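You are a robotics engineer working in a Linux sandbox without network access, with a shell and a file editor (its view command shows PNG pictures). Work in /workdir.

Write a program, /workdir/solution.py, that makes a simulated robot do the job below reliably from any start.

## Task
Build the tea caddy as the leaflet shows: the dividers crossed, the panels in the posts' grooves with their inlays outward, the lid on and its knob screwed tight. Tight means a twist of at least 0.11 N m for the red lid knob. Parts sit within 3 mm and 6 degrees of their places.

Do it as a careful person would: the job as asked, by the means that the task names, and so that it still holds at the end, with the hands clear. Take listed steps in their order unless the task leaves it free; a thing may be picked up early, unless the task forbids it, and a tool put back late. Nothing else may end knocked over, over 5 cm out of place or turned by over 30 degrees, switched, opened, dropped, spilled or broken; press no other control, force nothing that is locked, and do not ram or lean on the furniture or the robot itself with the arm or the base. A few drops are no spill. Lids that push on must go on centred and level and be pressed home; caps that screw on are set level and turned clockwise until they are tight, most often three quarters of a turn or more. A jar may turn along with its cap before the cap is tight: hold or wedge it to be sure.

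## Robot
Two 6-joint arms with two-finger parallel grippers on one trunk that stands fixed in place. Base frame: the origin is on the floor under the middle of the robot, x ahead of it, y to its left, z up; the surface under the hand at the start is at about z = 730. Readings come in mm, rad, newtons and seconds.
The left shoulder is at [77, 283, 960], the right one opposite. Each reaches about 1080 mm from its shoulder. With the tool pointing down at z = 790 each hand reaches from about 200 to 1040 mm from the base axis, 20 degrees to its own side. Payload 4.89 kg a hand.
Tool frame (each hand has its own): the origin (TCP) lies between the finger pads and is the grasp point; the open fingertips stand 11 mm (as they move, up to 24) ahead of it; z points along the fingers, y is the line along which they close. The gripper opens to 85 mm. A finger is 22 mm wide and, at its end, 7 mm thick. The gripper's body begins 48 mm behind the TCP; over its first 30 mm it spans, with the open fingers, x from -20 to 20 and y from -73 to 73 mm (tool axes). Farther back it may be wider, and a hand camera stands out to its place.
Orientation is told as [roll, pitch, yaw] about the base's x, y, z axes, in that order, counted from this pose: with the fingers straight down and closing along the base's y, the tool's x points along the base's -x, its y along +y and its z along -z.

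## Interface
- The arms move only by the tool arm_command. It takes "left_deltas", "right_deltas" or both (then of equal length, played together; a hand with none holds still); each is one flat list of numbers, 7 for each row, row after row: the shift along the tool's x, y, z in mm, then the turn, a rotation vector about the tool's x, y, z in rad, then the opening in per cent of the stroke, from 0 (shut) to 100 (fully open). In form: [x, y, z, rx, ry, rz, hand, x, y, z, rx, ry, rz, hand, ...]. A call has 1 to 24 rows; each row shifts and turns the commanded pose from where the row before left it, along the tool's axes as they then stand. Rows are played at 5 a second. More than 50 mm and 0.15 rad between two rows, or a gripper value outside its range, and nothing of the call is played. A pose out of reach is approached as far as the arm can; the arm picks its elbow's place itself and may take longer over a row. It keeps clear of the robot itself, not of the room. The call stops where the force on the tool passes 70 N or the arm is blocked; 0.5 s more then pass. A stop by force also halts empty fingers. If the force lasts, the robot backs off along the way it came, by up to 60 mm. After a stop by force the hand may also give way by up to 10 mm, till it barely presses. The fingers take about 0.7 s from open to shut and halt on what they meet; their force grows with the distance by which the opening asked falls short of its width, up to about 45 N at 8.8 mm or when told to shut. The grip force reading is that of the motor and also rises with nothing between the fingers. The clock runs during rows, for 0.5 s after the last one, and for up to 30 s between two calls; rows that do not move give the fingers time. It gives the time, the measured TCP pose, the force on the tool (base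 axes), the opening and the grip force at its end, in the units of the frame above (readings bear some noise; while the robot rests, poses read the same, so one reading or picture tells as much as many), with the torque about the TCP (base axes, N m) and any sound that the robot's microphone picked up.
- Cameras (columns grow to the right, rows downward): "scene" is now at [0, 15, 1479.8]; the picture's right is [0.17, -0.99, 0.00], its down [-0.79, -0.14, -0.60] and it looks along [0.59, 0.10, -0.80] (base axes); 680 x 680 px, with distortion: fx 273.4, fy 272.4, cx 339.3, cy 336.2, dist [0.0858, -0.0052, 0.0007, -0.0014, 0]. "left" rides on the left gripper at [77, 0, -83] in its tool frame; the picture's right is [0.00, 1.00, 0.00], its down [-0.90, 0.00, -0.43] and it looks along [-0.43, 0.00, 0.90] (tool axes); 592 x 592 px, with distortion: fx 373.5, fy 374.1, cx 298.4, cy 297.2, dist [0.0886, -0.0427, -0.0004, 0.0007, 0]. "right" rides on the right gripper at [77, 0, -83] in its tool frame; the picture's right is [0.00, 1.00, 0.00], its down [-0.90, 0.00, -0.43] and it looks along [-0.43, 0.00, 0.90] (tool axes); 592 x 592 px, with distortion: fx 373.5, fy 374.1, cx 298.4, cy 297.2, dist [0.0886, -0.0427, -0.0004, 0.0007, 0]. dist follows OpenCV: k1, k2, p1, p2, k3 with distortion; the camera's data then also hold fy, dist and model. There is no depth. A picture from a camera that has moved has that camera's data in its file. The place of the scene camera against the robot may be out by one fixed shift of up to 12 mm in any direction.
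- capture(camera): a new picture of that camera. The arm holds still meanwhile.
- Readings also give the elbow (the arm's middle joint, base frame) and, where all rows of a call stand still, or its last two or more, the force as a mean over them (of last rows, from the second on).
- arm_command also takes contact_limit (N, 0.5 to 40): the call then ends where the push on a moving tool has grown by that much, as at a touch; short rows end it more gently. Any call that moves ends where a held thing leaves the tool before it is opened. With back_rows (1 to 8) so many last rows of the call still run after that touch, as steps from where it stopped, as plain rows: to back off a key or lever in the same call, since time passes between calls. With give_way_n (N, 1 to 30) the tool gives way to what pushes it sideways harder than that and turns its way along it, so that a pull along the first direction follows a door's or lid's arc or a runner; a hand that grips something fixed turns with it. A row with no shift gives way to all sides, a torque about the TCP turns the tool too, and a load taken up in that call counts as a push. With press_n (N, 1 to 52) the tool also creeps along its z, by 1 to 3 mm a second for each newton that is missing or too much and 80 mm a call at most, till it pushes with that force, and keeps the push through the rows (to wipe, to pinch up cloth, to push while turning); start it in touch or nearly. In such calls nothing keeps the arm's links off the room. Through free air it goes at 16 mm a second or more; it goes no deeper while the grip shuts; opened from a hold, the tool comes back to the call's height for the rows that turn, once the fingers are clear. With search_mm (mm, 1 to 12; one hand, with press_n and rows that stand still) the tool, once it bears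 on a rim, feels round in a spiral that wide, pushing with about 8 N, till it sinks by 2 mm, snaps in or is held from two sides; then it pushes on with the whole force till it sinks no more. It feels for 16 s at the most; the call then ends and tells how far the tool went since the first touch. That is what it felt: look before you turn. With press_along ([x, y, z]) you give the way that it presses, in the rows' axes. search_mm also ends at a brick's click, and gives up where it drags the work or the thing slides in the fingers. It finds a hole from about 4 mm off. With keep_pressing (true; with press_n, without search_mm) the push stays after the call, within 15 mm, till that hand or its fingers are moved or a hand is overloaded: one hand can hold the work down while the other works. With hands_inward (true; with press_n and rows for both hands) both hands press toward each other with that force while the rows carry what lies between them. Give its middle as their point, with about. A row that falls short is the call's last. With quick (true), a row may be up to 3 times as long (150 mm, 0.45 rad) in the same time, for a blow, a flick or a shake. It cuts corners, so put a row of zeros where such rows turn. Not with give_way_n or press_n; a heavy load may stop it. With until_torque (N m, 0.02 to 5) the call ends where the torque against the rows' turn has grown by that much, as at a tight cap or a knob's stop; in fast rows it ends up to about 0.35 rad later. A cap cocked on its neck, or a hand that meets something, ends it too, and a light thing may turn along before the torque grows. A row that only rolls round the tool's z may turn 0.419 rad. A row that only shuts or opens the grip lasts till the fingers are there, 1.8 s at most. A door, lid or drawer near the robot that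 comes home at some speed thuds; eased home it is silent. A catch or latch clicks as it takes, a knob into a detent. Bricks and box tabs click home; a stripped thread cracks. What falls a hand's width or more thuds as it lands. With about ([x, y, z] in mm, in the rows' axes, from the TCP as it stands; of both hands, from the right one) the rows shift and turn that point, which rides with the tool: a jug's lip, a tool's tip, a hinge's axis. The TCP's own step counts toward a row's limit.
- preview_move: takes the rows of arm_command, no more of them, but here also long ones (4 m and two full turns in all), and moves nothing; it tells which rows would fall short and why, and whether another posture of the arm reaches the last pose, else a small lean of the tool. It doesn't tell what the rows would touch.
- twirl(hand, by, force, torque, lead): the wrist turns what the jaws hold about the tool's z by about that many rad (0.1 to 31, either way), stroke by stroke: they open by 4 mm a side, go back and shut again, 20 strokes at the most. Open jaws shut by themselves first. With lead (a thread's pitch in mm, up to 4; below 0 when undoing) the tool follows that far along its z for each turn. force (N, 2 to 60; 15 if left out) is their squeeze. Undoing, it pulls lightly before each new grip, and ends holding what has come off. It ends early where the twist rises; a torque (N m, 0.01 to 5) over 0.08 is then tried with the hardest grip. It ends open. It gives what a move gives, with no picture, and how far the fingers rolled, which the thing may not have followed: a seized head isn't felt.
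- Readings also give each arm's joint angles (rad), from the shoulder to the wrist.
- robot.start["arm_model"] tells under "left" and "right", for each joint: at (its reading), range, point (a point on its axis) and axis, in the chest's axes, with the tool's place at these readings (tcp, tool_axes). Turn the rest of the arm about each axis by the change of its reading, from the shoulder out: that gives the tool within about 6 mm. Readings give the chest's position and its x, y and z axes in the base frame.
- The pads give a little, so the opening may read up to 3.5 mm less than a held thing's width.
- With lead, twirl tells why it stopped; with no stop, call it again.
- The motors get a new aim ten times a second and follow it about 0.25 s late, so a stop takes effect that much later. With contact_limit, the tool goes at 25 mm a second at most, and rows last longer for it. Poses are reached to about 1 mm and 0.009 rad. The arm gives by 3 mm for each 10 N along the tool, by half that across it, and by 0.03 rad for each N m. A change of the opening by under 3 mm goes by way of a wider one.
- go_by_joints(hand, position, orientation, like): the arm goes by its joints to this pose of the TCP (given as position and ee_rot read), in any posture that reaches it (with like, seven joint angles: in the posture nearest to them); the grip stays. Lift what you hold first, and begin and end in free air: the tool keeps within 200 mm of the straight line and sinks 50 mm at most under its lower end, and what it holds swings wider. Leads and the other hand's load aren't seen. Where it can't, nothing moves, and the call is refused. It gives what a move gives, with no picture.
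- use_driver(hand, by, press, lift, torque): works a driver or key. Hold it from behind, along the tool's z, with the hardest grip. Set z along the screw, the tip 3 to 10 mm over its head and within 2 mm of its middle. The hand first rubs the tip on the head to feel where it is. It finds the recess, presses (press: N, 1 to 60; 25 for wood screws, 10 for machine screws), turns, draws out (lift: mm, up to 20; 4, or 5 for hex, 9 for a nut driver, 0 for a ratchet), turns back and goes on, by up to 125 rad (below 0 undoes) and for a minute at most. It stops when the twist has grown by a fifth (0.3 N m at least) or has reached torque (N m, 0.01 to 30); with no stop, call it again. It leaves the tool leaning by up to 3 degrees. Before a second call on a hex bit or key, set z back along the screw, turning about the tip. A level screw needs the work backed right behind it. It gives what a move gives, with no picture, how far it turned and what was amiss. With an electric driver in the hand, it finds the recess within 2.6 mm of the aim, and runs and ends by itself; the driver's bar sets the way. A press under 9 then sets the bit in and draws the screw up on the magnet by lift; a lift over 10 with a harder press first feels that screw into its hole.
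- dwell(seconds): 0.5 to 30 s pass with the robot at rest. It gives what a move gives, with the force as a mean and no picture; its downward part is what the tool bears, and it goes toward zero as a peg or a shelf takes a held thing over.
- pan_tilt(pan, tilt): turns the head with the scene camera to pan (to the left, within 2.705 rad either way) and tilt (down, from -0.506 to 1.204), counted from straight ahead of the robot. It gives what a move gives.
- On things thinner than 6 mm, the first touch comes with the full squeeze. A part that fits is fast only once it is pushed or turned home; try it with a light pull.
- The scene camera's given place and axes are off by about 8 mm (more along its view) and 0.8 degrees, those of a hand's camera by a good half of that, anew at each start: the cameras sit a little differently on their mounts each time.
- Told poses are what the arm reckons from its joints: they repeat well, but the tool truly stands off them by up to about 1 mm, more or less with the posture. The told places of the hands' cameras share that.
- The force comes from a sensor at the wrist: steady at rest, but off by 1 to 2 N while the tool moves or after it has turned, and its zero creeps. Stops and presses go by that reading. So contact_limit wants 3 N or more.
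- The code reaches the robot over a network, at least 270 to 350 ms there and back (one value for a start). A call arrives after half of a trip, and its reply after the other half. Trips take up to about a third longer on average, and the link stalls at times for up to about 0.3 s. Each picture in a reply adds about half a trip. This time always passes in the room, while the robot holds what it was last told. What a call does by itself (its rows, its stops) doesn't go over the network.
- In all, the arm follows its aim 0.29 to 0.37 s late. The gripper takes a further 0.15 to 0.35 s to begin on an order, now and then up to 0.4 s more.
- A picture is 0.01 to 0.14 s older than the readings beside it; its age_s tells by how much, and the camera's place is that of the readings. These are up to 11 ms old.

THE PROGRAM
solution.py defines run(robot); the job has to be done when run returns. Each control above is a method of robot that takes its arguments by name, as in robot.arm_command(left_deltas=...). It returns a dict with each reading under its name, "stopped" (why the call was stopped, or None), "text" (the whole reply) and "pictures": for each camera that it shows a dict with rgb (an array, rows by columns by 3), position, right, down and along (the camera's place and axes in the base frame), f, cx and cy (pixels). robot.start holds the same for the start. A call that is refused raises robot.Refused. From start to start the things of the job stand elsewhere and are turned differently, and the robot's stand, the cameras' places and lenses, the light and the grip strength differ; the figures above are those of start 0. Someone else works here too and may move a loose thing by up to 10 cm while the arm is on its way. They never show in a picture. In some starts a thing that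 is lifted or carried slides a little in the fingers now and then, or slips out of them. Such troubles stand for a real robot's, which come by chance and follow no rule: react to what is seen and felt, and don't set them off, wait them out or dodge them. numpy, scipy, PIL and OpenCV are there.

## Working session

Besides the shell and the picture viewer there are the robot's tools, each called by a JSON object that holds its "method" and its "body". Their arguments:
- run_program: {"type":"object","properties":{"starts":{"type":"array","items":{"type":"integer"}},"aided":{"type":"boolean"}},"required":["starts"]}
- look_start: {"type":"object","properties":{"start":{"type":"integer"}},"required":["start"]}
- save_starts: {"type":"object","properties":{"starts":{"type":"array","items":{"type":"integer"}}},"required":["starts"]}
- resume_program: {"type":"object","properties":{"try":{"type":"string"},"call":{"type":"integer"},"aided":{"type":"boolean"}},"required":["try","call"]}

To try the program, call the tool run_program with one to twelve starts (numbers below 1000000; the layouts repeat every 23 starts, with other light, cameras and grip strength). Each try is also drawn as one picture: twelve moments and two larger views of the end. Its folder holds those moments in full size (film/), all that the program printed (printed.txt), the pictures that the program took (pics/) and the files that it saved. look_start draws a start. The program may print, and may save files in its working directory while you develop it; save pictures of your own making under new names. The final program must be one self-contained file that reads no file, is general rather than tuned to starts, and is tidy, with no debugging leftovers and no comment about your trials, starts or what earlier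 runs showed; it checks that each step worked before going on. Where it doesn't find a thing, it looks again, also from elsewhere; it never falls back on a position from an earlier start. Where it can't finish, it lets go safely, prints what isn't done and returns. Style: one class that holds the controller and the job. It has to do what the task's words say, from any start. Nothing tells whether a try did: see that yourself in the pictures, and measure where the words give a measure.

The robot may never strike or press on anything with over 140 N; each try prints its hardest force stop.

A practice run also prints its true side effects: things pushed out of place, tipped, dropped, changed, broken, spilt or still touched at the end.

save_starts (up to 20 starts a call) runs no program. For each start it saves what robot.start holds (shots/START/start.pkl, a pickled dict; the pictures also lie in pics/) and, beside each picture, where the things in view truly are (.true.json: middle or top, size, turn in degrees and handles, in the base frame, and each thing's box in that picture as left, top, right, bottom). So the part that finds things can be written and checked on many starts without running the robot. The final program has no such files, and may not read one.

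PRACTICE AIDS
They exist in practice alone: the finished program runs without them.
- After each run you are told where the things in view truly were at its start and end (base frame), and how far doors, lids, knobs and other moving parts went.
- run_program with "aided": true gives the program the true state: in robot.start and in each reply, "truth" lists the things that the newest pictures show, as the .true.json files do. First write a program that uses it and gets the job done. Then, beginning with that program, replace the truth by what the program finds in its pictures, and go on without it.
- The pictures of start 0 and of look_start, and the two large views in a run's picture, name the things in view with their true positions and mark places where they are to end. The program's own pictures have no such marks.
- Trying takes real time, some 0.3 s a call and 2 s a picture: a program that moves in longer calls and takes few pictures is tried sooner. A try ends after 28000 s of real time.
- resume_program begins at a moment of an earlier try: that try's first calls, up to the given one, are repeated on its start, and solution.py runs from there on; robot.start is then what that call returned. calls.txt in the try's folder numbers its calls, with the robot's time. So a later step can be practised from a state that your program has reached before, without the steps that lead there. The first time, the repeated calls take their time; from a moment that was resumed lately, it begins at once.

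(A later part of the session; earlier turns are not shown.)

{"method": "run_program", "body": {"starts": [100,101,102,103,104,105,106,108], "aided": true}}

```text
start 100: the program ran to its end; ended at 773 s after 321 calls; force stops 0; side effects: none; picture: runs/017_start100/film.png
truly, at the start (base frame, mm): grooved corner post middle [605.0, 330.0, 763.0], turned 172.0 degrees; inlaid side panel middle [788.0, 407.0, 767.0], turned -135.0 degrees; slotted divider middle [887.0, 506.0, 759.0], turned -135.0 degrees; grooved corner post middle [600.0, -48.0, 772.0], turned 16.0 degrees; inlaid side panel middle [837.0, 358.0, 767.0], turned -135.0 degrees; slotted divider middle [936.0, 457.0, 759.0], turned -135.0 degrees; grooved corner post middle [690.0, 90.0, 750.0], turned -20.0 degrees; inlaid side panel middle [885.0, 310.0, 767.0], turned -135.0 degrees; slotted divider middle [984.0, 409.0, 759.0], turned -135.0 degrees; grooved corner post middle [524.0, 182.0, 772.0], turned 102.0 degrees; inlaid side panel middle [933.0, 262.0, 767.0], turned -135.0 degrees; slotted divider middle [1032.0, 361.0, 759.0], turned -135.0 degrees; veneered caddy lid middle [573.0, 71.0, 756.0], turned -135.0 degrees; red lid knob middle [776.0, -21.0, 745.0], turned -34.0 degrees; caddy base middle [704.0, 230.0, 749.0], turned -135.0 degrees; caddy parts board middle [732.0, 202.0, 740.0], turned -135.0 degrees
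truly, at the end (base frame, mm): grooved corner post middle [605.0, 330.0, 763.0], turned 172.0 degrees; inlaid side panel middle [788.0, 407.0, 767.0], turned -135.0 degrees; slotted divider middle [717.0, 216.0, 775.0], turned -135.0 degrees; grooved corner post middle [600.0, -48.0, 772.0], turned 16.0 degrees; inlaid side panel middle [837.0, 358.0, 767.0], turned -135.0 degrees; slotted divider middle [829.0, 364.0, 769.0], turned -135.0 degrees; grooved corner post middle [690.0, 90.0, 750.0], turned -94.0 degrees; inlaid side panel middle [885.0, 310.0, 767.0], turned -135.0 degrees; slotted divider middle [717.0, 243.0, 775.0], turned 135.0 degrees; grooved corner post middle [524.0, 182.0, 772.0], turned 102.0 degrees; inlaid side panel middle [933.0, 262.0, 767.0], turned -135.0 degrees; slotted divider middle [690.0, 243.0, 775.0], turned -135.0 degrees; veneered caddy lid middle [573.0, 71.0, 756.0], turned -135.0 degrees; red lid knob middle [776.0, -21.0, 745.0], turned -34.0 degrees; rough oak board middle [643.0, -615.0, 791.0], turned 45.0 degrees
a lower divider: the divider slipped out of the fingers
an upper divider: the divider slipped out of the fingers
an upper divider: no way was found to grasp the divider
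an upper divider: no way was found to grasp the divider
an upper divider: no way was found to grasp the divider
an upper divider: no way was found to grasp the divider
an upper divider: no way was found to grasp the divider
an upper divider: no way was found to grasp the divider
an upper divider: no way was found to grasp the divider
an upper divider: no way was found to grasp the divider
an upper divider: no way was found to grasp the divider
an upper divider: no way was found to grasp the divider
Stopped: gave up on an upper divider
Not done: an upper divider, a post, a post, a post, a post, a panel, a panel, a panel, a panel, the lid, the knob

start 101: the program ran to its end; ended at 1109 s after 528 calls; force stops 0; side effects: none; picture: runs/017_start101/film.png
truly, at the start (base frame, mm): grooved corner post middle [760.0, -78.0, 763.0], turned -18.0 degrees; inlaid side panel middle [824.0, 371.0, 767.0], turned -135.0 degrees; slotted divider middle [923.0, 470.0, 759.0], turned -135.0 degrees; grooved corner post middle [899.0, 58.0, 763.0], turned -172.0 degrees; inlaid side panel middle [872.0, 323.0, 767.0], turned -135.0 degrees; slotted divider middle [971.0, 422.0, 759.0], turned -135.0 degrees; grooved corner post middle [713.0, 363.0, 763.0], turned -29.0 degrees; inlaid side panel middle [920.0, 275.0, 767.0], turned -135.0 degrees; slotted divider middle [1019.0, 374.0, 759.0], turned -135.0 degrees; grooved corner post middle [611.0, 219.0, 772.0], turned 136.0 degrees; inlaid side panel middle [968.0, 227.0, 767.0], turned -135.0 degrees; slotted divider middle [1067.0, 326.0, 759.0], turned -135.0 degrees; veneered caddy lid middle [585.0, 64.0, 756.0], turned -21.0 degrees; red lid knob middle [480.0, -13.0, 754.0], turned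 -129.0 degrees; caddy base middle [739.0, 194.0, 749.0], turned -135.0 degrees; caddy parts board middle [767.0, 166.0, 740.0], turned -135.0 degrees
truly, at the end (base frame, mm): grooved corner post middle [824.0, 194.0, 778.0], turned 135.0 degrees; inlaid side panel middle [781.0, 152.0, 783.0], turned 45.0 degrees; slotted divider middle [725.0, 208.0, 775.0], turned -135.0 degrees; grooved corner post middle [739.0, 110.0, 778.0], turned 45.0 degrees; inlaid side panel middle [697.0, 237.0, 783.0], turned -135.0 degrees; slotted divider middle [752.0, 181.0, 775.0], turned -135.0 degrees; grooved corner post middle [654.0, 194.0, 778.0], turned -45.0 degrees; inlaid side panel middle [696.0, 153.0, 783.0], turned -45.0 degrees; slotted divider middle [752.0, 208.0, 775.0], turned 135.0 degrees; grooved corner post middle [739.0, 279.0, 778.0], turned -134.0 degrees; inlaid side panel middle [782.0, 237.0, 783.0], turned 135.0 degrees; slotted divider middle [726.0, 181.0, 775.0], turned -45.0 degrees; veneered caddy lid middle [628.0, 18.0, 756.0], turned -21.0 degrees; red lid knob middle [480.0, -13.0, 754.0], turned -129.0 degrees; rough oak board middle [679.0, -651.0, 791.0], turned 45.0 degrees
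a lower divider: the divider slipped out of the fingers
a lower divider: the divider slipped out of the fingers
an upper divider: the divider slipped out of the fingers
a post: the post slipped out of the fingers
a panel: the panel slipped out of the fingers
a panel: the panel slipped out of the fingers
Stopped: dev end
Not done: the lid, the knob

start 102: the program ran to its end; ended at 1604 s after 726 calls; force stops 0; side effects: none; picture: runs/017_start102/film.png
truly, at the start (base frame, mm): grooved corner post middle [544.0, 227.0, 741.0], turned -119.0 degrees; inlaid side panel middle [824.0, 371.0, 767.0], turned -135.0 degrees; slotted divider middle [923.0, 470.0, 759.0], turned -135.0 degrees; grooved corner post middle [786.0, -24.0, 772.0], turned -6.0 degrees; inlaid side panel middle [872.0, 323.0, 767.0], turned -135.0 degrees; slotted divider middle [971.0, 422.0, 759.0], turned -135.0 degrees; grooved corner post middle [867.0, 273.0, 772.0], turned -132.0 degrees; inlaid side panel middle [920.0, 275.0, 767.0], turned -135.0 degrees; slotted divider middle [1019.0, 374.0, 759.0], turned -135.0 degrees; grooved corner post middle [896.0, 59.0, 763.0], turned -156.0 degrees; inlaid side panel middle [968.0, 227.0, 767.0], turned -135.0 degrees; slotted divider middle [1067.0, 326.0, 759.0], turned -135.0 degrees; veneered caddy lid middle [631.0, 2.0, 756.0], turned 59.0 degrees; red lid knob middle [494.0, -72.0, 754.0], turned -94.0 degrees; caddy base middle [739.0, 194.0, 749.0], turned -135.0 degrees; caddy parts board middle [767.0, 166.0, 740.0], turned -135.0 degrees
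truly, at the end (base frame, mm): grooved corner post middle [824.0, 195.0, 778.0], turned 135.0 degrees; inlaid side panel middle [782.0, 152.0, 783.0], turned 45.0 degrees; slotted divider middle [752.0, 181.0, 775.0], turned -135.0 degrees; grooved corner post middle [739.0, 279.0, 778.0], turned -134.0 degrees; inlaid side panel middle [697.0, 236.0, 783.0], turned -135.0 degrees; slotted divider middle [726.0, 207.0, 775.0], turned -135.0 degrees; grooved corner post middle [739.0, 109.0, 778.0], turned 45.0 degrees; inlaid side panel middle [697.0, 152.0, 783.0], turned -45.0 degrees; slotted divider middle [725.0, 181.0, 775.0], turned -45.0 degrees; grooved corner post middle [654.0, 194.0, 778.0], turned -44.0 degrees; inlaid side panel middle [782.0, 237.0, 783.0], turned 135.0 degrees; slotted divider middle [752.0, 208.0, 775.0], turned -45.0 degrees; veneered caddy lid middle [631.0, 2.0, 756.0], turned 59.0 degrees; red lid knob middle [494.0, -72.0, 754.0], turned -94.0 degrees; rough oak board middle [679.0, -651.0, 791.0], turned 45.0 degrees
an upper divider: the divider slipped out of the fingers
an upper divider: the divider slipped out of the fingers
an upper divider: the fingers missed the divider
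a post: the post slipped out of the fingers
a panel: the panel slipped out of the fingers
a panel: the panel slipped out of the fingers
Stopped: dev end
Not done: the lid, the knob

start 103: the program ran to its end; ended at 1024 s after 504 calls; force stops 0; side effects: none; picture: runs/017_start103/film.png
truly, at the start (base frame, mm): grooved corner post middle [497.0, -493.0, 772.0], turned -11.0 degrees; inlaid side panel middle [895.0, -270.0, 767.0], turned -180.0 degrees; slotted divider middle [1035.0, -270.0, 759.0], turned -180.0 degrees; grooved corner post middle [518.0, -390.0, 772.0], turned 94.0 degrees; inlaid side panel middle [895.0, -338.0, 767.0], turned -180.0 degrees; slotted divider middle [1035.0, -338.0, 759.0], turned -180.0 degrees; grooved corner post middle [571.0, -562.0, 763.0], turned -104.0 degrees; inlaid side panel middle [895.0, -406.0, 767.0], turned -180.0 degrees; slotted divider middle [1035.0, -406.0, 759.0], turned -180.0 degrees; grooved corner post middle [856.0, -370.0, 772.0], turned -84.0 degrees; inlaid side panel middle [895.0, -474.0, 767.0], turned -180.0 degrees; slotted divider middle [1035.0, -474.0, 759.0], turned -180.0 degrees; veneered caddy lid middle [488.0, -266.0, 756.0], turned 91.0 degrees; red lid knob middle [459.0, -422.0, 754.0], turned 81.0 degrees; caddy leaflet middle [603.0, -721.0, 863.0], turned -172.0 degrees; caddy base middle [710.0, -335.0, 749.0], turned -180.0 degrees
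truly, at the end (base frame, mm): grooved corner post middle [650.0, -394.0, 778.0], turned 0.0 degrees; inlaid side panel middle [710.0, -274.0, 783.0], turned 180.0 degrees; slotted divider middle [710.0, -316.0, 775.0], turned 180.0 degrees; grooved corner post middle [770.0, -275.0, 778.0], turned -180.0 degrees; inlaid side panel middle [650.0, -335.0, 783.0], turned -90.0 degrees; slotted divider middle [709.0, -354.0, 775.0], turned -180.0 degrees; grooved corner post middle [650.0, -275.0, 778.0], turned -89.0 degrees; inlaid side panel middle [770.0, -335.0, 783.0], turned 90.0 degrees; slotted divider middle [729.0, -335.0, 775.0], turned 90.0 degrees; grooved corner post middle [770.0, -395.0, 778.0], turned 88.0 degrees; inlaid side panel middle [709.0, -394.0, 783.0], turned 0.0 degrees; slotted divider middle [691.0, -335.0, 775.0], turned 90.0 degrees; veneered caddy lid middle [488.0, -266.0, 756.0], turned 91.0 degrees; red lid knob middle [459.0, -422.0, 754.0], turned 81.0 degrees; caddy leaflet middle [603.0, -721.0, 863.0], turned -172.0 degrees; caddy base middle [710.0, -335.0, 749.0], turned -180.0 degrees
a lower divider: the divider slipped out of the fingers
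a lower divider: the divider slipped out of the fingers
a post: the post slipped out of the fingers
a panel: the panel slipped out of the fingers
a panel: the panel slipped out of the fingers
Stopped: dev end
Not done: the lid, the knob

start 104: the program ran to its end; ended at 3104 s after 879 calls; force stops 0; side effects: none; picture: runs/017_start104/film.png
truly, at the start (base frame, mm): grooved corner post middle [573.0, 219.0, 763.0], turned 40.0 degrees; inlaid side panel middle [824.0, 371.0, 767.0], turned -135.0 degrees; slotted divider middle [923.0, 470.0, 759.0], turned -135.0 degrees; grooved corner post middle [879.0, 45.0, 763.0], turned -119.0 degrees; inlaid side panel middle [872.0, 323.0, 767.0], turned -135.0 degrees; slotted divider middle [971.0, 422.0, 759.0], turned -135.0 degrees; grooved corner post middle [707.0, 372.0, 763.0], turned 37.0 degrees; inlaid side panel middle [920.0, 275.0, 767.0], turned -135.0 degrees; slotted divider middle [1019.0, 374.0, 759.0], turned -135.0 degrees; grooved corner post middle [578.0, 154.0, 772.0], turned -25.0 degrees; inlaid side panel middle [968.0, 227.0, 767.0], turned -135.0 degrees; slotted divider middle [1067.0, 326.0, 759.0], turned -135.0 degrees; veneered caddy lid middle [669.0, -58.0, 756.0], turned 31.0 degrees; red lid knob middle [421.0, 4.0, 754.0], turned -119.0 degrees; caddy leaflet middle [931.0, -122.0, 863.0], turned -140.0 degrees; caddy base middle [739.0, 194.0, 749.0], turned -135.0 degrees
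truly, at the end (base frame, mm): grooved corner post middle [573.0, 219.0, 763.0], turned 40.0 degrees; inlaid side panel middle [824.0, 371.0, 767.0], turned -135.0 degrees; slotted divider middle [753.0, 181.0, 775.0], turned -135.0 degrees; grooved corner post middle [879.0, 45.0, 763.0], turned -119.0 degrees; inlaid side panel middle [872.0, 323.0, 767.0], turned -135.0 degrees; slotted divider middle [726.0, 208.0, 775.0], turned -135.0 degrees; grooved corner post middle [707.0, 372.0, 763.0], turned 37.0 degrees; inlaid side panel middle [920.0, 275.0, 767.0], turned -135.0 degrees; slotted divider middle [752.0, 208.0, 775.0], turned 135.0 degrees; grooved corner post middle [578.0, 154.0, 772.0], turned -24.0 degrees; inlaid side panel middle [968.0, 227.0, 767.0], turned -135.0 degrees; slotted divider middle [497.0, -45.0, 741.0], turned 145.0 degrees; veneered caddy lid middle [669.0, -58.0, 756.0], turned 31.0 degrees; red lid knob middle [421.0, 4.0, 754.0], turned -119.0 degrees; rough oak board middle [679.0, -651.0, 791.0], turned 45.0 degrees
a lower divider: the divider slipped out of the fingers
an upper divider: the divider slipped out of the fingers
Stopped: gave up on an upper divider
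Not done: an upper divider, a post, a post, a post, a post, a panel, a panel, a panel, a panel, the lid, the knob

start 105: the program ran to its end; ended at 2771 s after 776 calls; force stops 0; side effects: none; picture: runs/017_start105/film.png
truly, at the start (base frame, mm): grooved corner post middle [798.0, 484.0, 741.0], turned -116.0 degrees; inlaid side panel middle [824.0, 371.0, 767.0], turned -135.0 degrees; slotted divider middle [923.0, 470.0, 759.0], turned -135.0 degrees; grooved corner post middle [575.0, 203.0, 763.0], turned 37.0 degrees; inlaid side panel middle [872.0, 323.0, 767.0], turned -135.0 degrees; slotted divider middle [971.0, 422.0, 759.0], turned -135.0 degrees; grooved corner post middle [927.0, 48.0, 741.0], turned 73.0 degrees; inlaid side panel middle [920.0, 275.0, 767.0], turned -135.0 degrees; slotted divider middle [1019.0, 374.0, 759.0], turned -135.0 degrees; grooved corner post middle [847.0, -34.0, 763.0], turned -62.0 degrees; inlaid side panel middle [968.0, 227.0, 767.0], turned -135.0 degrees; slotted divider middle [1067.0, 326.0, 759.0], turned -135.0 degrees; veneered caddy lid middle [621.0, -66.0, 756.0], turned 135.0 degrees; red lid knob middle [555.0, 36.0, 754.0], turned 107.0 degrees; caddy base middle [739.0, 194.0, 749.0], turned -135.0 degrees; caddy parts board middle [767.0, 166.0, 740.0], turned -135.0 degrees
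truly, at the end (base frame, mm): grooved corner post middle [798.0, 484.0, 741.0], turned -116.0 degrees; inlaid side panel middle [824.0, 371.0, 767.0], turned -135.0 degrees; slotted divider middle [753.0, 181.0, 775.0], turned -135.0 degrees; grooved corner post middle [575.0, 203.0, 763.0], turned 37.0 degrees; inlaid side panel middle [872.0, 323.0, 767.0], turned -135.0 degrees; slotted divider middle [875.0, 340.0, 769.0], turned -134.0 degrees; grooved corner post middle [927.0, 48.0, 741.0], turned 73.0 degrees; inlaid side panel middle [920.0, 275.0, 767.0], turned -135.0 degrees; slotted divider middle [427.0, -116.0, 732.0], turned 139.0 degrees; grooved corner post middle [847.0, -34.0, 763.0], turned -62.0 degrees; inlaid side panel middle [968.0, 227.0, 767.0], turned -135.0 degrees; slotted divider middle [681.0, 54.0, 741.0], turned 149.0 degrees; veneered caddy lid middle [621.0, -67.0, 756.0], turned 135.0 degrees; red lid knob middle [555.0, 36.0, 754.0], turned 107.0 degrees; rough oak board middle [679.0, -651.0, 791.0], turned 45.0 degrees
a lower divider: the divider slipped out of the fingers
a lower divider: no way was found to grasp the divider
a lower divider: the fingers missed the divider
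a lower divider: no way was found to grasp the divider
a lower divider: no way was found to grasp the divider
a lower divider: no way was found to grasp the divider
Stopped: gave up on a lower divider
Not done: a lower divider, an upper divider, an upper divider, a post, a post, a post, a post, a panel, a panel, a panel, a panel, the lid, the knob

start 106: the program ran to its end; ended at 2634 s after 1703 calls; force stops 0; side effects: none; picture: runs/017_start106/film.png
truly, at the start (base frame, mm): grooved corner post middle [837.0, -207.0, 763.0], turned -29.0 degrees; inlaid side panel middle [945.0, -270.0, 767.0], turned -180.0 degrees; slotted divider middle [1085.0, -270.0, 759.0], turned -180.0 degrees; grooved corner post middle [614.0, -250.0, 772.0], turned -114.0 degrees; inlaid side panel middle [945.0, -338.0, 767.0], turned -180.0 degrees; slotted divider middle [1085.0, -338.0, 759.0], turned -180.0 degrees; grooved corner post middle [636.0, -411.0, 772.0], turned -165.0 degrees; inlaid side panel middle [945.0, -406.0, 767.0], turned -180.0 degrees; slotted divider middle [1085.0, -406.0, 759.0], turned -180.0 degrees; grooved corner post middle [462.0, -267.0, 772.0], turned -154.0 degrees; inlaid side panel middle [945.0, -474.0, 767.0], turned -180.0 degrees; slotted divider middle [1085.0, -474.0, 759.0], turned -180.0 degrees; veneered caddy lid middle [522.0, -474.0, 756.0], turned 10.0 degrees; red lid knob middle [578.0, -199.0, 745.0], turned 88.0 degrees; caddy leaflet middle [706.0, -715.0, 863.0], turned -175.0 degrees; caddy base middle [760.0, -335.0, 749.0], turned -180.0 degrees
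truly, at the end (base frame, mm): grooved corner post middle [837.0, -207.0, 763.0], turned -29.0 degrees; inlaid side panel middle [945.0, -270.0, 767.0], turned -180.0 degrees; slotted divider middle [759.0, -353.0, 775.0], turned -180.0 degrees; grooved corner post middle [614.0, -250.0, 772.0], turned -114.0 degrees; inlaid side panel middle [945.0, -338.0, 767.0], turned -180.0 degrees; slotted divider middle [1129.0, -330.0, 746.0], turned 1.0 degrees; grooved corner post middle [636.0, -411.0, 772.0], turned -165.0 degrees; inlaid side panel middle [945.0, -406.0, 767.0], turned -180.0 degrees; slotted divider middle [766.0, -316.0, 775.0], turned 180.0 degrees; grooved corner post middle [462.0, -267.0, 772.0], turned -154.0 degrees; inlaid side panel middle [945.0, -474.0, 767.0], turned -180.0 degrees; slotted divider middle [778.0, -335.0, 795.0], turned 90.0 degrees; veneered caddy lid middle [522.0, -474.0, 756.0], turned 10.0 degrees; red lid knob middle [578.0, -199.0, 745.0], turned 88.0 degrees
a lower divider: the divider slipped out of the fingers
a lower divider: the divider slipped out of the fingers
an upper divider: the divider does not go in
an upper divider: the divider does not go in
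an upper divider: the divider does not go in
an upper divider: the divider does not go in
an upper divider: the divider does not go in
an upper divider: the divider does not go in
an upper divider: the divider does not go in
an upper divider: the divider does not go in
an upper divider: the divider does not go in
an upper divider: the divider does not go in
Stopped: gave up on an upper divider
Not done: an upper divider, an upper divider, a post, a post, a post, a post, a panel, a panel, a panel, a panel, the lid, the knob

start 108: the program ran to its end; ended at 1627 s after 749 calls; force stops 0; side effects: none; picture: runs/017_start108/film.png
truly, at the start (base frame, mm): grooved corner post middle [632.0, -507.0, 763.0], turned -111.0 degrees; inlaid side panel middle [895.0, -220.0, 767.0], turned -180.0 degrees; slotted divider middle [1035.0, -220.0, 759.0], turned -180.0 degrees; grooved corner post middle [801.0, -164.0, 763.0], turned 62.0 degrees; inlaid side panel middle [895.0, -288.0, 767.0], turned -180.0 degrees; slotted divider middle [1035.0, -288.0, 759.0], turned -180.0 degrees; grooved corner post middle [892.0, -468.0, 772.0], turned -13.0 degrees; inlaid side panel middle [895.0, -356.0, 767.0], turned -180.0 degrees; slotted divider middle [1035.0, -356.0, 759.0], turned -180.0 degrees; grooved corner post middle [363.0, -216.0, 772.0], turned -133.0 degrees; inlaid side panel middle [895.0, -424.0, 767.0], turned -180.0 degrees; slotted divider middle [1035.0, -424.0, 759.0], turned -180.0 degrees; veneered caddy lid middle [410.0, -372.0, 756.0], turned -63.0 degrees; red lid knob middle [509.0, -145.0, 745.0], turned 91.0 degrees; caddy leaflet middle [619.0, -685.0, 863.0], turned -165.0 degrees; caddy base middle [710.0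, -285.0, 749.0], turned -180.0 degrees
truly, at the end (base frame, mm): grooved corner post middle [650.0, -225.0, 778.0], turned -90.0 degrees; inlaid side panel middle [710.0, -225.0, 783.0], turned -180.0 degrees; slotted divider middle [691.0, -285.0, 775.0], turned 90.0 degrees; grooved corner post middle [770.0, -225.0, 778.0], turned 180.0 degrees; inlaid side panel middle [710.0, -345.0, 783.0], turned 0.0 degrees; slotted divider middle [710.0, -304.0, 775.0], turned 180.0 degrees; grooved corner post middle [650.0, -345.0, 778.0], turned 0.0 degrees; inlaid side panel middle [650.0, -285.0, 783.0], turned -90.0 degrees; slotted divider middle [710.0, -266.0, 775.0], turned 0.0 degrees; grooved corner post middle [770.0, -345.0, 778.0], turned 90.0 degrees; inlaid side panel middle [770.0, -284.0, 783.0], turned -90.0 degrees; slotted divider middle [729.0, -285.0, 775.0], turned -90.0 degrees; veneered caddy lid middle [410.0, -372.0, 756.0], turned -63.0 degrees; red lid knob middle [509.0, -145.0, 745.0], turned 91.0 degrees; caddy leaflet middle [619.0, -685.0, 863.0], turned -165.0 degrees; caddy base middle [710.0, -285.0, 749.0], turned 180.0 degrees
a lower divider: the divider slipped out of the fingers
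a lower divider: the divider slipped out of the fingers
a lower divider: the divider slipped out of the fingers
an upper divider: the fingers missed the divider
an upper divider: the fingers missed the divider
an upper divider: the divider slipped out of the fingers
an upper divider: the divider slipped out of the fingers
a post: the post slipped out of the fingers
a panel: the panel slipped out of the fingers
a panel: the panel slipped out of the fingers
Stopped: dev end
Not done: the lid, the knob
```

```bash
cd /workdir; ls; cat mk.sh; cat lg.sh; cat /tmp/f.sh; wc -l src/*.py; ls -d tries/* 2>/dev/null | tail -12
```

```text
allcases.json
cal008.pkl
cal1.npy
cal2.npy
cases.json
colours.pkl
core.py
core_old.py
dev.json
dev.py
dev_keep.json
e.py
ed.py
exp.py
lg.sh
lib.py
m.py
m1.png
m2.png
m3.png
mk.sh
mock.py
mont.py
pics
rl.py
rp.py
runs
shots
solution.py
src
src_v1
src_v2
src_v3
src_v4
start0
t1.py
t10.py
t11.py
t12.py
t13.py
t14.py
t15.py
t16.py
t17.py
t18.py
t19.py
t2.py
t20.py
t21.py
t22.py
t23.py
t24.py
t25.py
t3.py
t4.py
t5.py
t6.py
t7.py
t8.py
t9.py
tab.py
vis.py
#!/bin/bash
cd /workdir/src; cat a_geo.py b_models.py c_pic.py d0_class.py d_eyes.py e_look.py f_plan.py g_job.py > ../core.py
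cd ..; if [ "$1" = final ]; then cp core.py solution.py; else cat core.py src/z_dbg.py > solution.py; echo "_DEVS = $(cat dev.json 2>/dev/null || echo {})" >> solution.py; fi
#!/bin/bash
# lg.sh run from to
awk -v a=$2 -v b=$3 '{ if (match($0,/#[0-9]+/)) n=substr($0,RSTART+1,RLENGTH-1)+0; if (n>=a && n<=b) print }' runs/$1/log.txt | sed -E "s/ cpu[0-9]+//; s/ t[0-9]+ / /; s/\{'contact_limit': ([0-9]+)\}/L\1/; s/stopped in row ([0-9]+) .{12,14} the force on the tool changed by[ a-z]* (held|tool)/TOUCH\1 \2/; s/ gap [0-9.]+ (TOUCH|held)/ \1/; s/  +/ /g; s/\[ /[/g; s/ \]/]/g" | cut -c1-${4:-170}
f () 
{ 
    grep -E "== |MISHAP|TEST|DRAG|dragged|plan |stock|GAVE|pick |recognise" runs/016_start$1/log.txt | awk -v a=$2 -v b=$3 '{ if (match($0,/#[0-9]+/)) n=substr($0,RSTART+1,RLENGTH-1)+0; if (n>=a && n<=b) print }' | sed -E "s/ t[0-9]+ cpu[0-9]+//; s/  +/ /g; s/\[ /[/g; s/ \]/]/g; s/([0-9]\.[0-9])[0-9]/\1/g; s/ roll.*//" | cut -c1-170
}
  128 src/a_geo.py
  342 src/b_models.py
  166 src/c_pic.py
  131 src/d0_class.py
  286 src/d_eyes.py
  134 src/e_look.py
  146 src/f_plan.py
  333 src/g_job.py
  130 src/z_dbg.py
 1796 total
```

```bash
cd /workdir; cat src/g_job.py
```

```text
    # ------------------------------------------------------------ handling

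    def measure_held(self, by_base):
        """See how the held part lies between the fingers: it may have slid down, but not up."""
        part, view = self.held, self.look(by_base)
        part.pose, spin = self.tool @ part.first_grip, 0.04 * (part is self.lid)
        slid = self.track(part, view, (0.8, 0.3, 0.3, 0.003, 0.012, 0.002 + spin), (3, 0, 3, 0, 0.05, spin),
                          self.tool[:3, :3], placed(self.tool, part.taken_at[None])[0, 2] + 1.5)
        part.grip = inv(self.tool) @ part.pose
        if slid:
            part.first_grip = part.grip
        return view

    def pick(self, move):
        """Look at the part once more from above, then grasp it."""
        part, self.opening = move.part, STROKE
        self.travel(part.pose @ move.grasp)
        expected, part.sure, self.astray = part.pose, False, part
        self.track(part, self.look(), (1.5, 1.5, 0.3, 0.005, 0.005, 0.03), (3, 3, 0, 0, 0, 0.04))
        if not part.seen or gap_between(part.pose, expected)[0] > 6:
            part.pose = expected
            raise Mishap(f"the {part.kind} has moved")
        target, part.misses = part.pose @ move.grasp, part.misses + 1
        self.opening = min(move.width + 2 * FINGER_PLAY, STROKE)
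        above = moved(target, Z * round(self.tool[2, 3] - target[2, 3]))
        self.glide([*tool_line(self.tool, above, self.side)] + [above] * 4)
        self.approach(target)
        self.grip(0)
        if not move.least - 3.5 < self.gap < move.width + 2.5:
            self.grip(move.width + 2 * FINGER_PLAY)
            raise Mishap(f"the fingers missed the {part.kind}")
        part.least, part.grip, part.misses, self.held = move.least, inv(move.grasp), 0, part
        part.grip[[0, 2], 3] = (inv(self.tool) @ part.pose)[[0, 2], 3]
        part.first_grip, part.taken_at = part.grip, part.grip[:3, 3]

    def approach(self, target):
        """Bring the open fingers down round a part, feeling for anything in their way."""
        depth = round(self.tool[2, 3] - target[2, 3])
        count = max(depth // 5, 1)
        shifts = np.round(np.outer(np.arange(1, count + 1) / count, -depth * Z)
                          + (target[:3, 3] - self.tool[:3, 3]) * (1, 1, 0))
        if self.play(moved(self.tool, shifts), contact_limit=7) and self.tool[2, 3] > target[2, 3] + 3:
            raise Mishap("the fingers met something on the way down")

    def drag(self, part):
        """Slide a part that cannot be grasped where it lies onto free ground."""
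        part.sure, part.misses, self.astray = False, 0, part
        path, self.opening = self.plan_drag(part), 0.0
        self.travel(path[0])
        depth = round(self.tool[2, 3] - path[0, 2, 3])
        if not self.lower([5] * (depth // 5 - 2) + [2] * 10, 4):
            raise Mishap(f"the fingertips missed the {part.kind}")
        shifts = path[:, :3, 3] - path[0, :3, 3]
        self.play(moved(self.tool, shifts), press_n=5)
        part.pose = moved(part.pose, shifts[-1])
        self.get_clear()

    def height_over(self, goal):
        """How far the held part's lowest point is above the goal's."""
        boxes = self.held.shape.boxes
        return heights(self.held.pose @ boxes)[0].min() - heights(goal @ boxes)[0].min()

    def align(self, goal, height, tries=4):
        """Put the held part's lower end over the goal, trading half degrees against millimetres."""
        part, aim = self.held, moved(goal, height * Z)
        keys = CORNERS * np.minimum(part.shape.half, (50, 50, np.inf))
        keys = keys[np.argsort(keys @ goal[2, :3])[:4]]
        for _ in range(tries):
            turns = np.round(turn_of(aim @ inv(part.pose)) / TURN_STEP) + grid(*[(-1, 0, 1)] * 3)
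            turns = np.vstack([np.zeros(3), turns * TURN_STEP])
            poses = moved(self.tool, turn=turns) @ part.grip
            errors = placed(aim, keys) - placed(poses, keys)
            shifts = np.round(errors.mean(1))
            shifts[0] = 0
            left = (errors - shifts[:, None]) * (1, 1, 0.15)
            costs = np.sqrt(dot(left, left).mean(1)) + 10 * norm(turn_of(aim @ inv(poses)), axis=1)
            costs[0] -= 0.1
            best = costs.argmin()
            if best == 0:
                break
            self.glide(tool_line(self.tool, moved(self.tool, shifts[best], turns[best]), self.side))

    def sink(self, goal, height, limit):
        """Go down to a height over the goal, slowly at both ends; return whether it was stopped."""
        depth = round(self.height_over(goal) - height)
        fast = max(depth - 8, 0) // 3
        steps = [1] * min(depth, 6) + [3] * fast + [1] * (depth - 6 - 3 * fast)
        return bool(steps) and self.lower(steps, limit)

    def enter(self, aim, gate, below, view):
        """Take the held part past a narrow opening, gate mm over its goal, and on to below.

        aim gives that goal from the newest view, which is also returned.
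        """
        for hop in HOPS:
            goal = aim(view)
            self.align(moved(goal, goal[:3, :2] @ hop), gate + 2.5)
            if not self.sink(goal, below, 5) or self.height_over(goal) < max(gate - 6, gate / 2):
                return view
            self.rise(3)
            view = self.measure_held(True)
        raise Mishap(f"the {self.held.kind} does not go in")

    def bring(self, goal, height, by_base):
        """Carry the held part to a height over the goal; return the view from there."""
        self.travel(goal @ inv(self.held.grip))
        self.measure_held(by_base)
        self.align(goal, self.height_over(goal), tries=1)
        depth = round(self.height_over(goal) - height)
        if self.lower([5] * (depth // 5) + [depth % 5], 7):
            raise Mishap(f"the {self.held.kind} met something on the way down")
        return self.measure_held(by_base)

    def seat(self, goal):
        """Lower the held part until it bears on its seat."""
        for limit in (5, 8, 12):
            self.sink(goal, -5, limit)
            if self.height_over(goal) < 1.2:
                break
        if not -4.5 < self.height_over(goal) < 6:
            raise Mishap(f"the {self.held.kind} does not reach its seat")

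    def release(self):
        self.held = None
        self.grip(self.gap + 2 * FINGER_PLAY)
        self.get_clear()
        self.grip(STROKE)

    def put_down(self, rest):
        """Leave the held part on level ground; a plate that is to stand on its end is set plumb."""
        part = self.held
        if part.kind in RACKS and abs(rest[2, 0]) > 0.999:
            self.bring(rest, 12, False)
            self.align(rest, 6)
            self.seat(rest)
        else:
            self.travel(rest @ inv(part.grip))
            depth = round(self.height_over(rest))
            if not self.lower([5] * (depth // 5 - 2) + [2] * 12, 7) or self.height_over(rest) > 20:
                raise Mishap(f"the {part.kind} does not come to rest")
        self.release()
        part.pose = rest

    def put_aside(self):
        """Put the held part down wherever the present grasp allows."""
        part = self.held
        rests, grasp = np.vstack([self.rests(part), self.rests(part, [part.pose])]), inv(part.grip)
        costs = self.strain(rests @ grasp) + self.random.uniform(0, 0.5, len(rests))
        for rest in rests[np.argsort(costs)[:np.isfinite(costs).sum()]]:
            if self.has_room(part, rest, grasp, self.gap, 1.5):
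                return self.put_down(rest)
        raise Mishap(f"there is no place to put the {part.kind} down")

    def withdraw(self):
        """Let go of what is held, on whatever lies below it, and take the hand away."""
        if self.held:
            self.lower([4] * int((self.held.pose[2, 3] - SURFACE) / 4 + 2), 6)
            self.release()
        if self.leaflet.pose is not None:
            self.get_clear()
        self.park()

    # ------------------------------------------------------------ the job

    def across_slots(self, view, goal):
        """Where an upper divider must start, to meet the slots of the lower ones as they stand."""
        ends = []
        for part in self.parts:
            if part.kind == "divider" and part.step and not part.step.crossing:
                part.pose = part.goal
                self.fit(part, [view], (0.7, 0.3, 0.1, 0.015, 0.002, 0.004), axes=part.pose[:3, :3],
                         radii=(4, 2, 2))
                slots = placed(inv(goal) @ part.pose, np.array([(-19, 0, 0), (19, 0, 0)]))
                ends.append(slots[abs(slots[:, 1]).argmin(), :2])
        (x0, y0), (x1, y1) = ends
        return goal @ frame(((x0 + x1) / 2, (y0 + y1) / 2, 0), Z * 0.6 * (y1 - y0) / (x1 - x0))

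    def insert(self, goal, step):
        """Take the held part through the step's openings, or just straighten it if it is in."""
        distance, angle = gap_between(self.held.pose, goal)
        if distance < 8 and angle < 0.3 and abs(self.height_over(goal)) < 2:
            self.rise(2)
            self.measure_held(True)
            self.align(goal, 2)
        else:
            view = self.bring(goal, step.gates[0] + 5, True)
            for gate, below in zip(step.gates, step.gates[1:]):
                view = self.enter(lambda view: self.across_slots(view, goal), gate, below + 2.5, view)
            self.enter(lambda _: goal, step.gates[-1], 1, view)
        self.seat(goal)
        self.release()

    def knob_seat(self, turn):
        return frame(placed(self.lid.pose, KNOB_SEAT[None])[0], turn_of(turn))

    def start_thread(self, goal):
        """Set the held knob on the stud; it has taken once the lid hangs from it."""
        lid = self.lid
        view = self.bring(self.knob_seat(goal), THREAD + 9, False)
        for hop in HOPS[::2]:
            self.fit(lid, [view], (1, 1, 0.5, 0.003, 0.003, 0.01), radii=(5, 3, 2))
            resting = lid.pose = frame([*lid.pose[:2, 3], lid.goal[2, 3]], turn_of(lid.pose) * Z)
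            thread = moved(self.knob_seat(goal), THREAD * Z)
            self.align(moved(thread, [*1.5 * hop, 0]), 5)
            self.sink(thread, -4, 5)
            self.rise(5)
            self.settle(lid, [self.look()], (1, 1, 3, 0.02, 0.02, 0.02), (1, 1, 2, 0.03, 0.03, 0.03), count=900)
            hangs, lid.pose = lid.pose[2, 3] > resting[2, 3] + 2.2, resting
            if hangs:
                return self.lower([1] * 10, 5)
            view = self.measure_held(False)
        raise Mishap("the knob does not take on its stud")

    def screw_on(self, goal):
        """Set the held knob on the lid's stud, turn it until it is tight and return its seat."""
        if gap_between(self.held.pose, self.knob_seat(goal))[0] > THREAD + 1:
            self.start_thread(goal)
        self.held, upright = None, self.tool
        for _ in range(6):
            self.reading = self.robot.twirl(hand=self.hand, by=9, force=20, torque=TWIST, lead=PITCH)
            self.opening = self.gap
            if "torque" in (self.reading["stopped"] or ""):
                self.get_clear()
                self.settle(self.lid, [self.look(by_base=True)], (3, 3, 0, 0, 0, 0.15),
                            (1, 1, 0.3, 0.003, 0.003, 0.02), count=1500)
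                return self.knob_seat(goal)
            shift = np.round(upright[:3, 3] - self.tool[:3, 3]) * (1, 1, 0)
            self.glide([moved(self.tool, shift, np.cross(self.tool[:3, 2], upright[:3, 2]))])
        raise Mishap("the knob does not get tight")

    def sits(self, part, goal):
        distance, angle = gap_between(part.pose, goal)
        if part is self.knob:
            angle = 0
        return part.seen and distance < (1.2 if part.kind == "divider" else 2) and angle < 3.5 * DEGREE

    def check(self, part, goal):
        """See that the part sits at its goal; if that is in doubt, look again from two sides."""
        part.pose = goal
        self.track(part, self.look(by_base=True), (1, 1, 0.4, 0.01, 0.01, 0.03), (2, 2, 1, 0.02, 0.02, 0.08))
        if not self.sits(part, goal):
            part.pose = goal
            self.settle(part, self.side_views(part, 200), (2, 2, 2, 0.04, 0.04, 0.08),
                        (2, 2, 2, 0.05, 0.05, 0.1), count=600)
        if not self.sits(part, goal):
            raise Mishap(f"the {part.kind} does not sit right")

    def choose(self, step):
        """The parts that may serve for the step; one that has strayed onto the base comes first."""
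        astray = self.astray
        if astray and not astray.sure:
            self.find(astray)
        loose = [part for part in self.parts
                 if part.kind == step.kind and not part.step and part.pose is not None]
        if not loose:
            self.look_round()
            raise Mishap(f"no {step.kind} was in sight")
        on_base = [part for part in loose if gap_between(part.pose, self.base.pose)[0] < 160]
        return on_base or loose

    def advance(self, step):
        """One move toward the step's end: a closer look, a change of grasp or the fitting itself."""
        self.get_clear()
        if self.held:
            return self.put_aside()
        parts = self.choose(step)
        move = self.plan(parts, self.base.pose @ step.poses)
        part = move.part if move else parts[self.random.integers(len(parts))]
        if not part.sure:
            return self.find(part)
        if part.misses > 2 or not (move := move or self.plan_rescue(part)):
            return self.drag(part)
        self.pick(move)
        if not move.final:
            return self.put_down(move.target)
        if part is self.knob:
            self.check(part, self.screw_on(move.target))
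        else:
            self.insert(move.target, step)
            self.check(part, move.target)
        part.step, part.goal, self.astray = step, move.target, None

    def done(self, step):
        return any(part.step is step for part in self.parts)

    def install(self, step):
        """Do one step of the leaflet, through as many moves and mishaps as it takes."""
        mishaps = 0
        for _ in range(40):
            try:
                self.advance(step)
            except (Mishap, self.robot.Refused) as mishap:
                print(f"{step.name}: {mishap}")
                mishaps += 1
            if self.done(step):
                return
            if mishaps > 9:
                break
        raise Mishap(f"gave up on {step.name}")

    def square_lid(self):
        """Tightening the knob may turn the lid along; if so, lift it by its boss and set it back."""
        lid, knob = self.lid, self.knob
        lid.shape = Record(**vars(lid.shape))
        lid.shape.boxes = np.vstack([lid.shape.boxes, frame(KNOB_SEAT) @ knob.shape.boxes])
        knob.pose = None
        try:
            self.check(lid, lid.goal)
        except Mishap:
            step, lid.step, lid.sure = lid.step, None, lid.seen
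            self.install(step)

    def build(self):
        self.find_board()
        views = self.circle_base() + self.sweep()
        self.calibrate(views)
        self.take_stock(views)
        for step in STEPS:
            self.install(step)
        self.square_lid()

    def run(self):
        for work in (self.build, self.withdraw):
            try:
                work()
            except Exception as trouble:
                print(f"Stopped: {trouble}")
        undone = [step.name for step in STEPS if not self.done(step)]
        print("Not done: " + ", ".join(undone) if undone else "The caddy is built.")


def run(robot):
    CaddyBuilder(robot).run()
```

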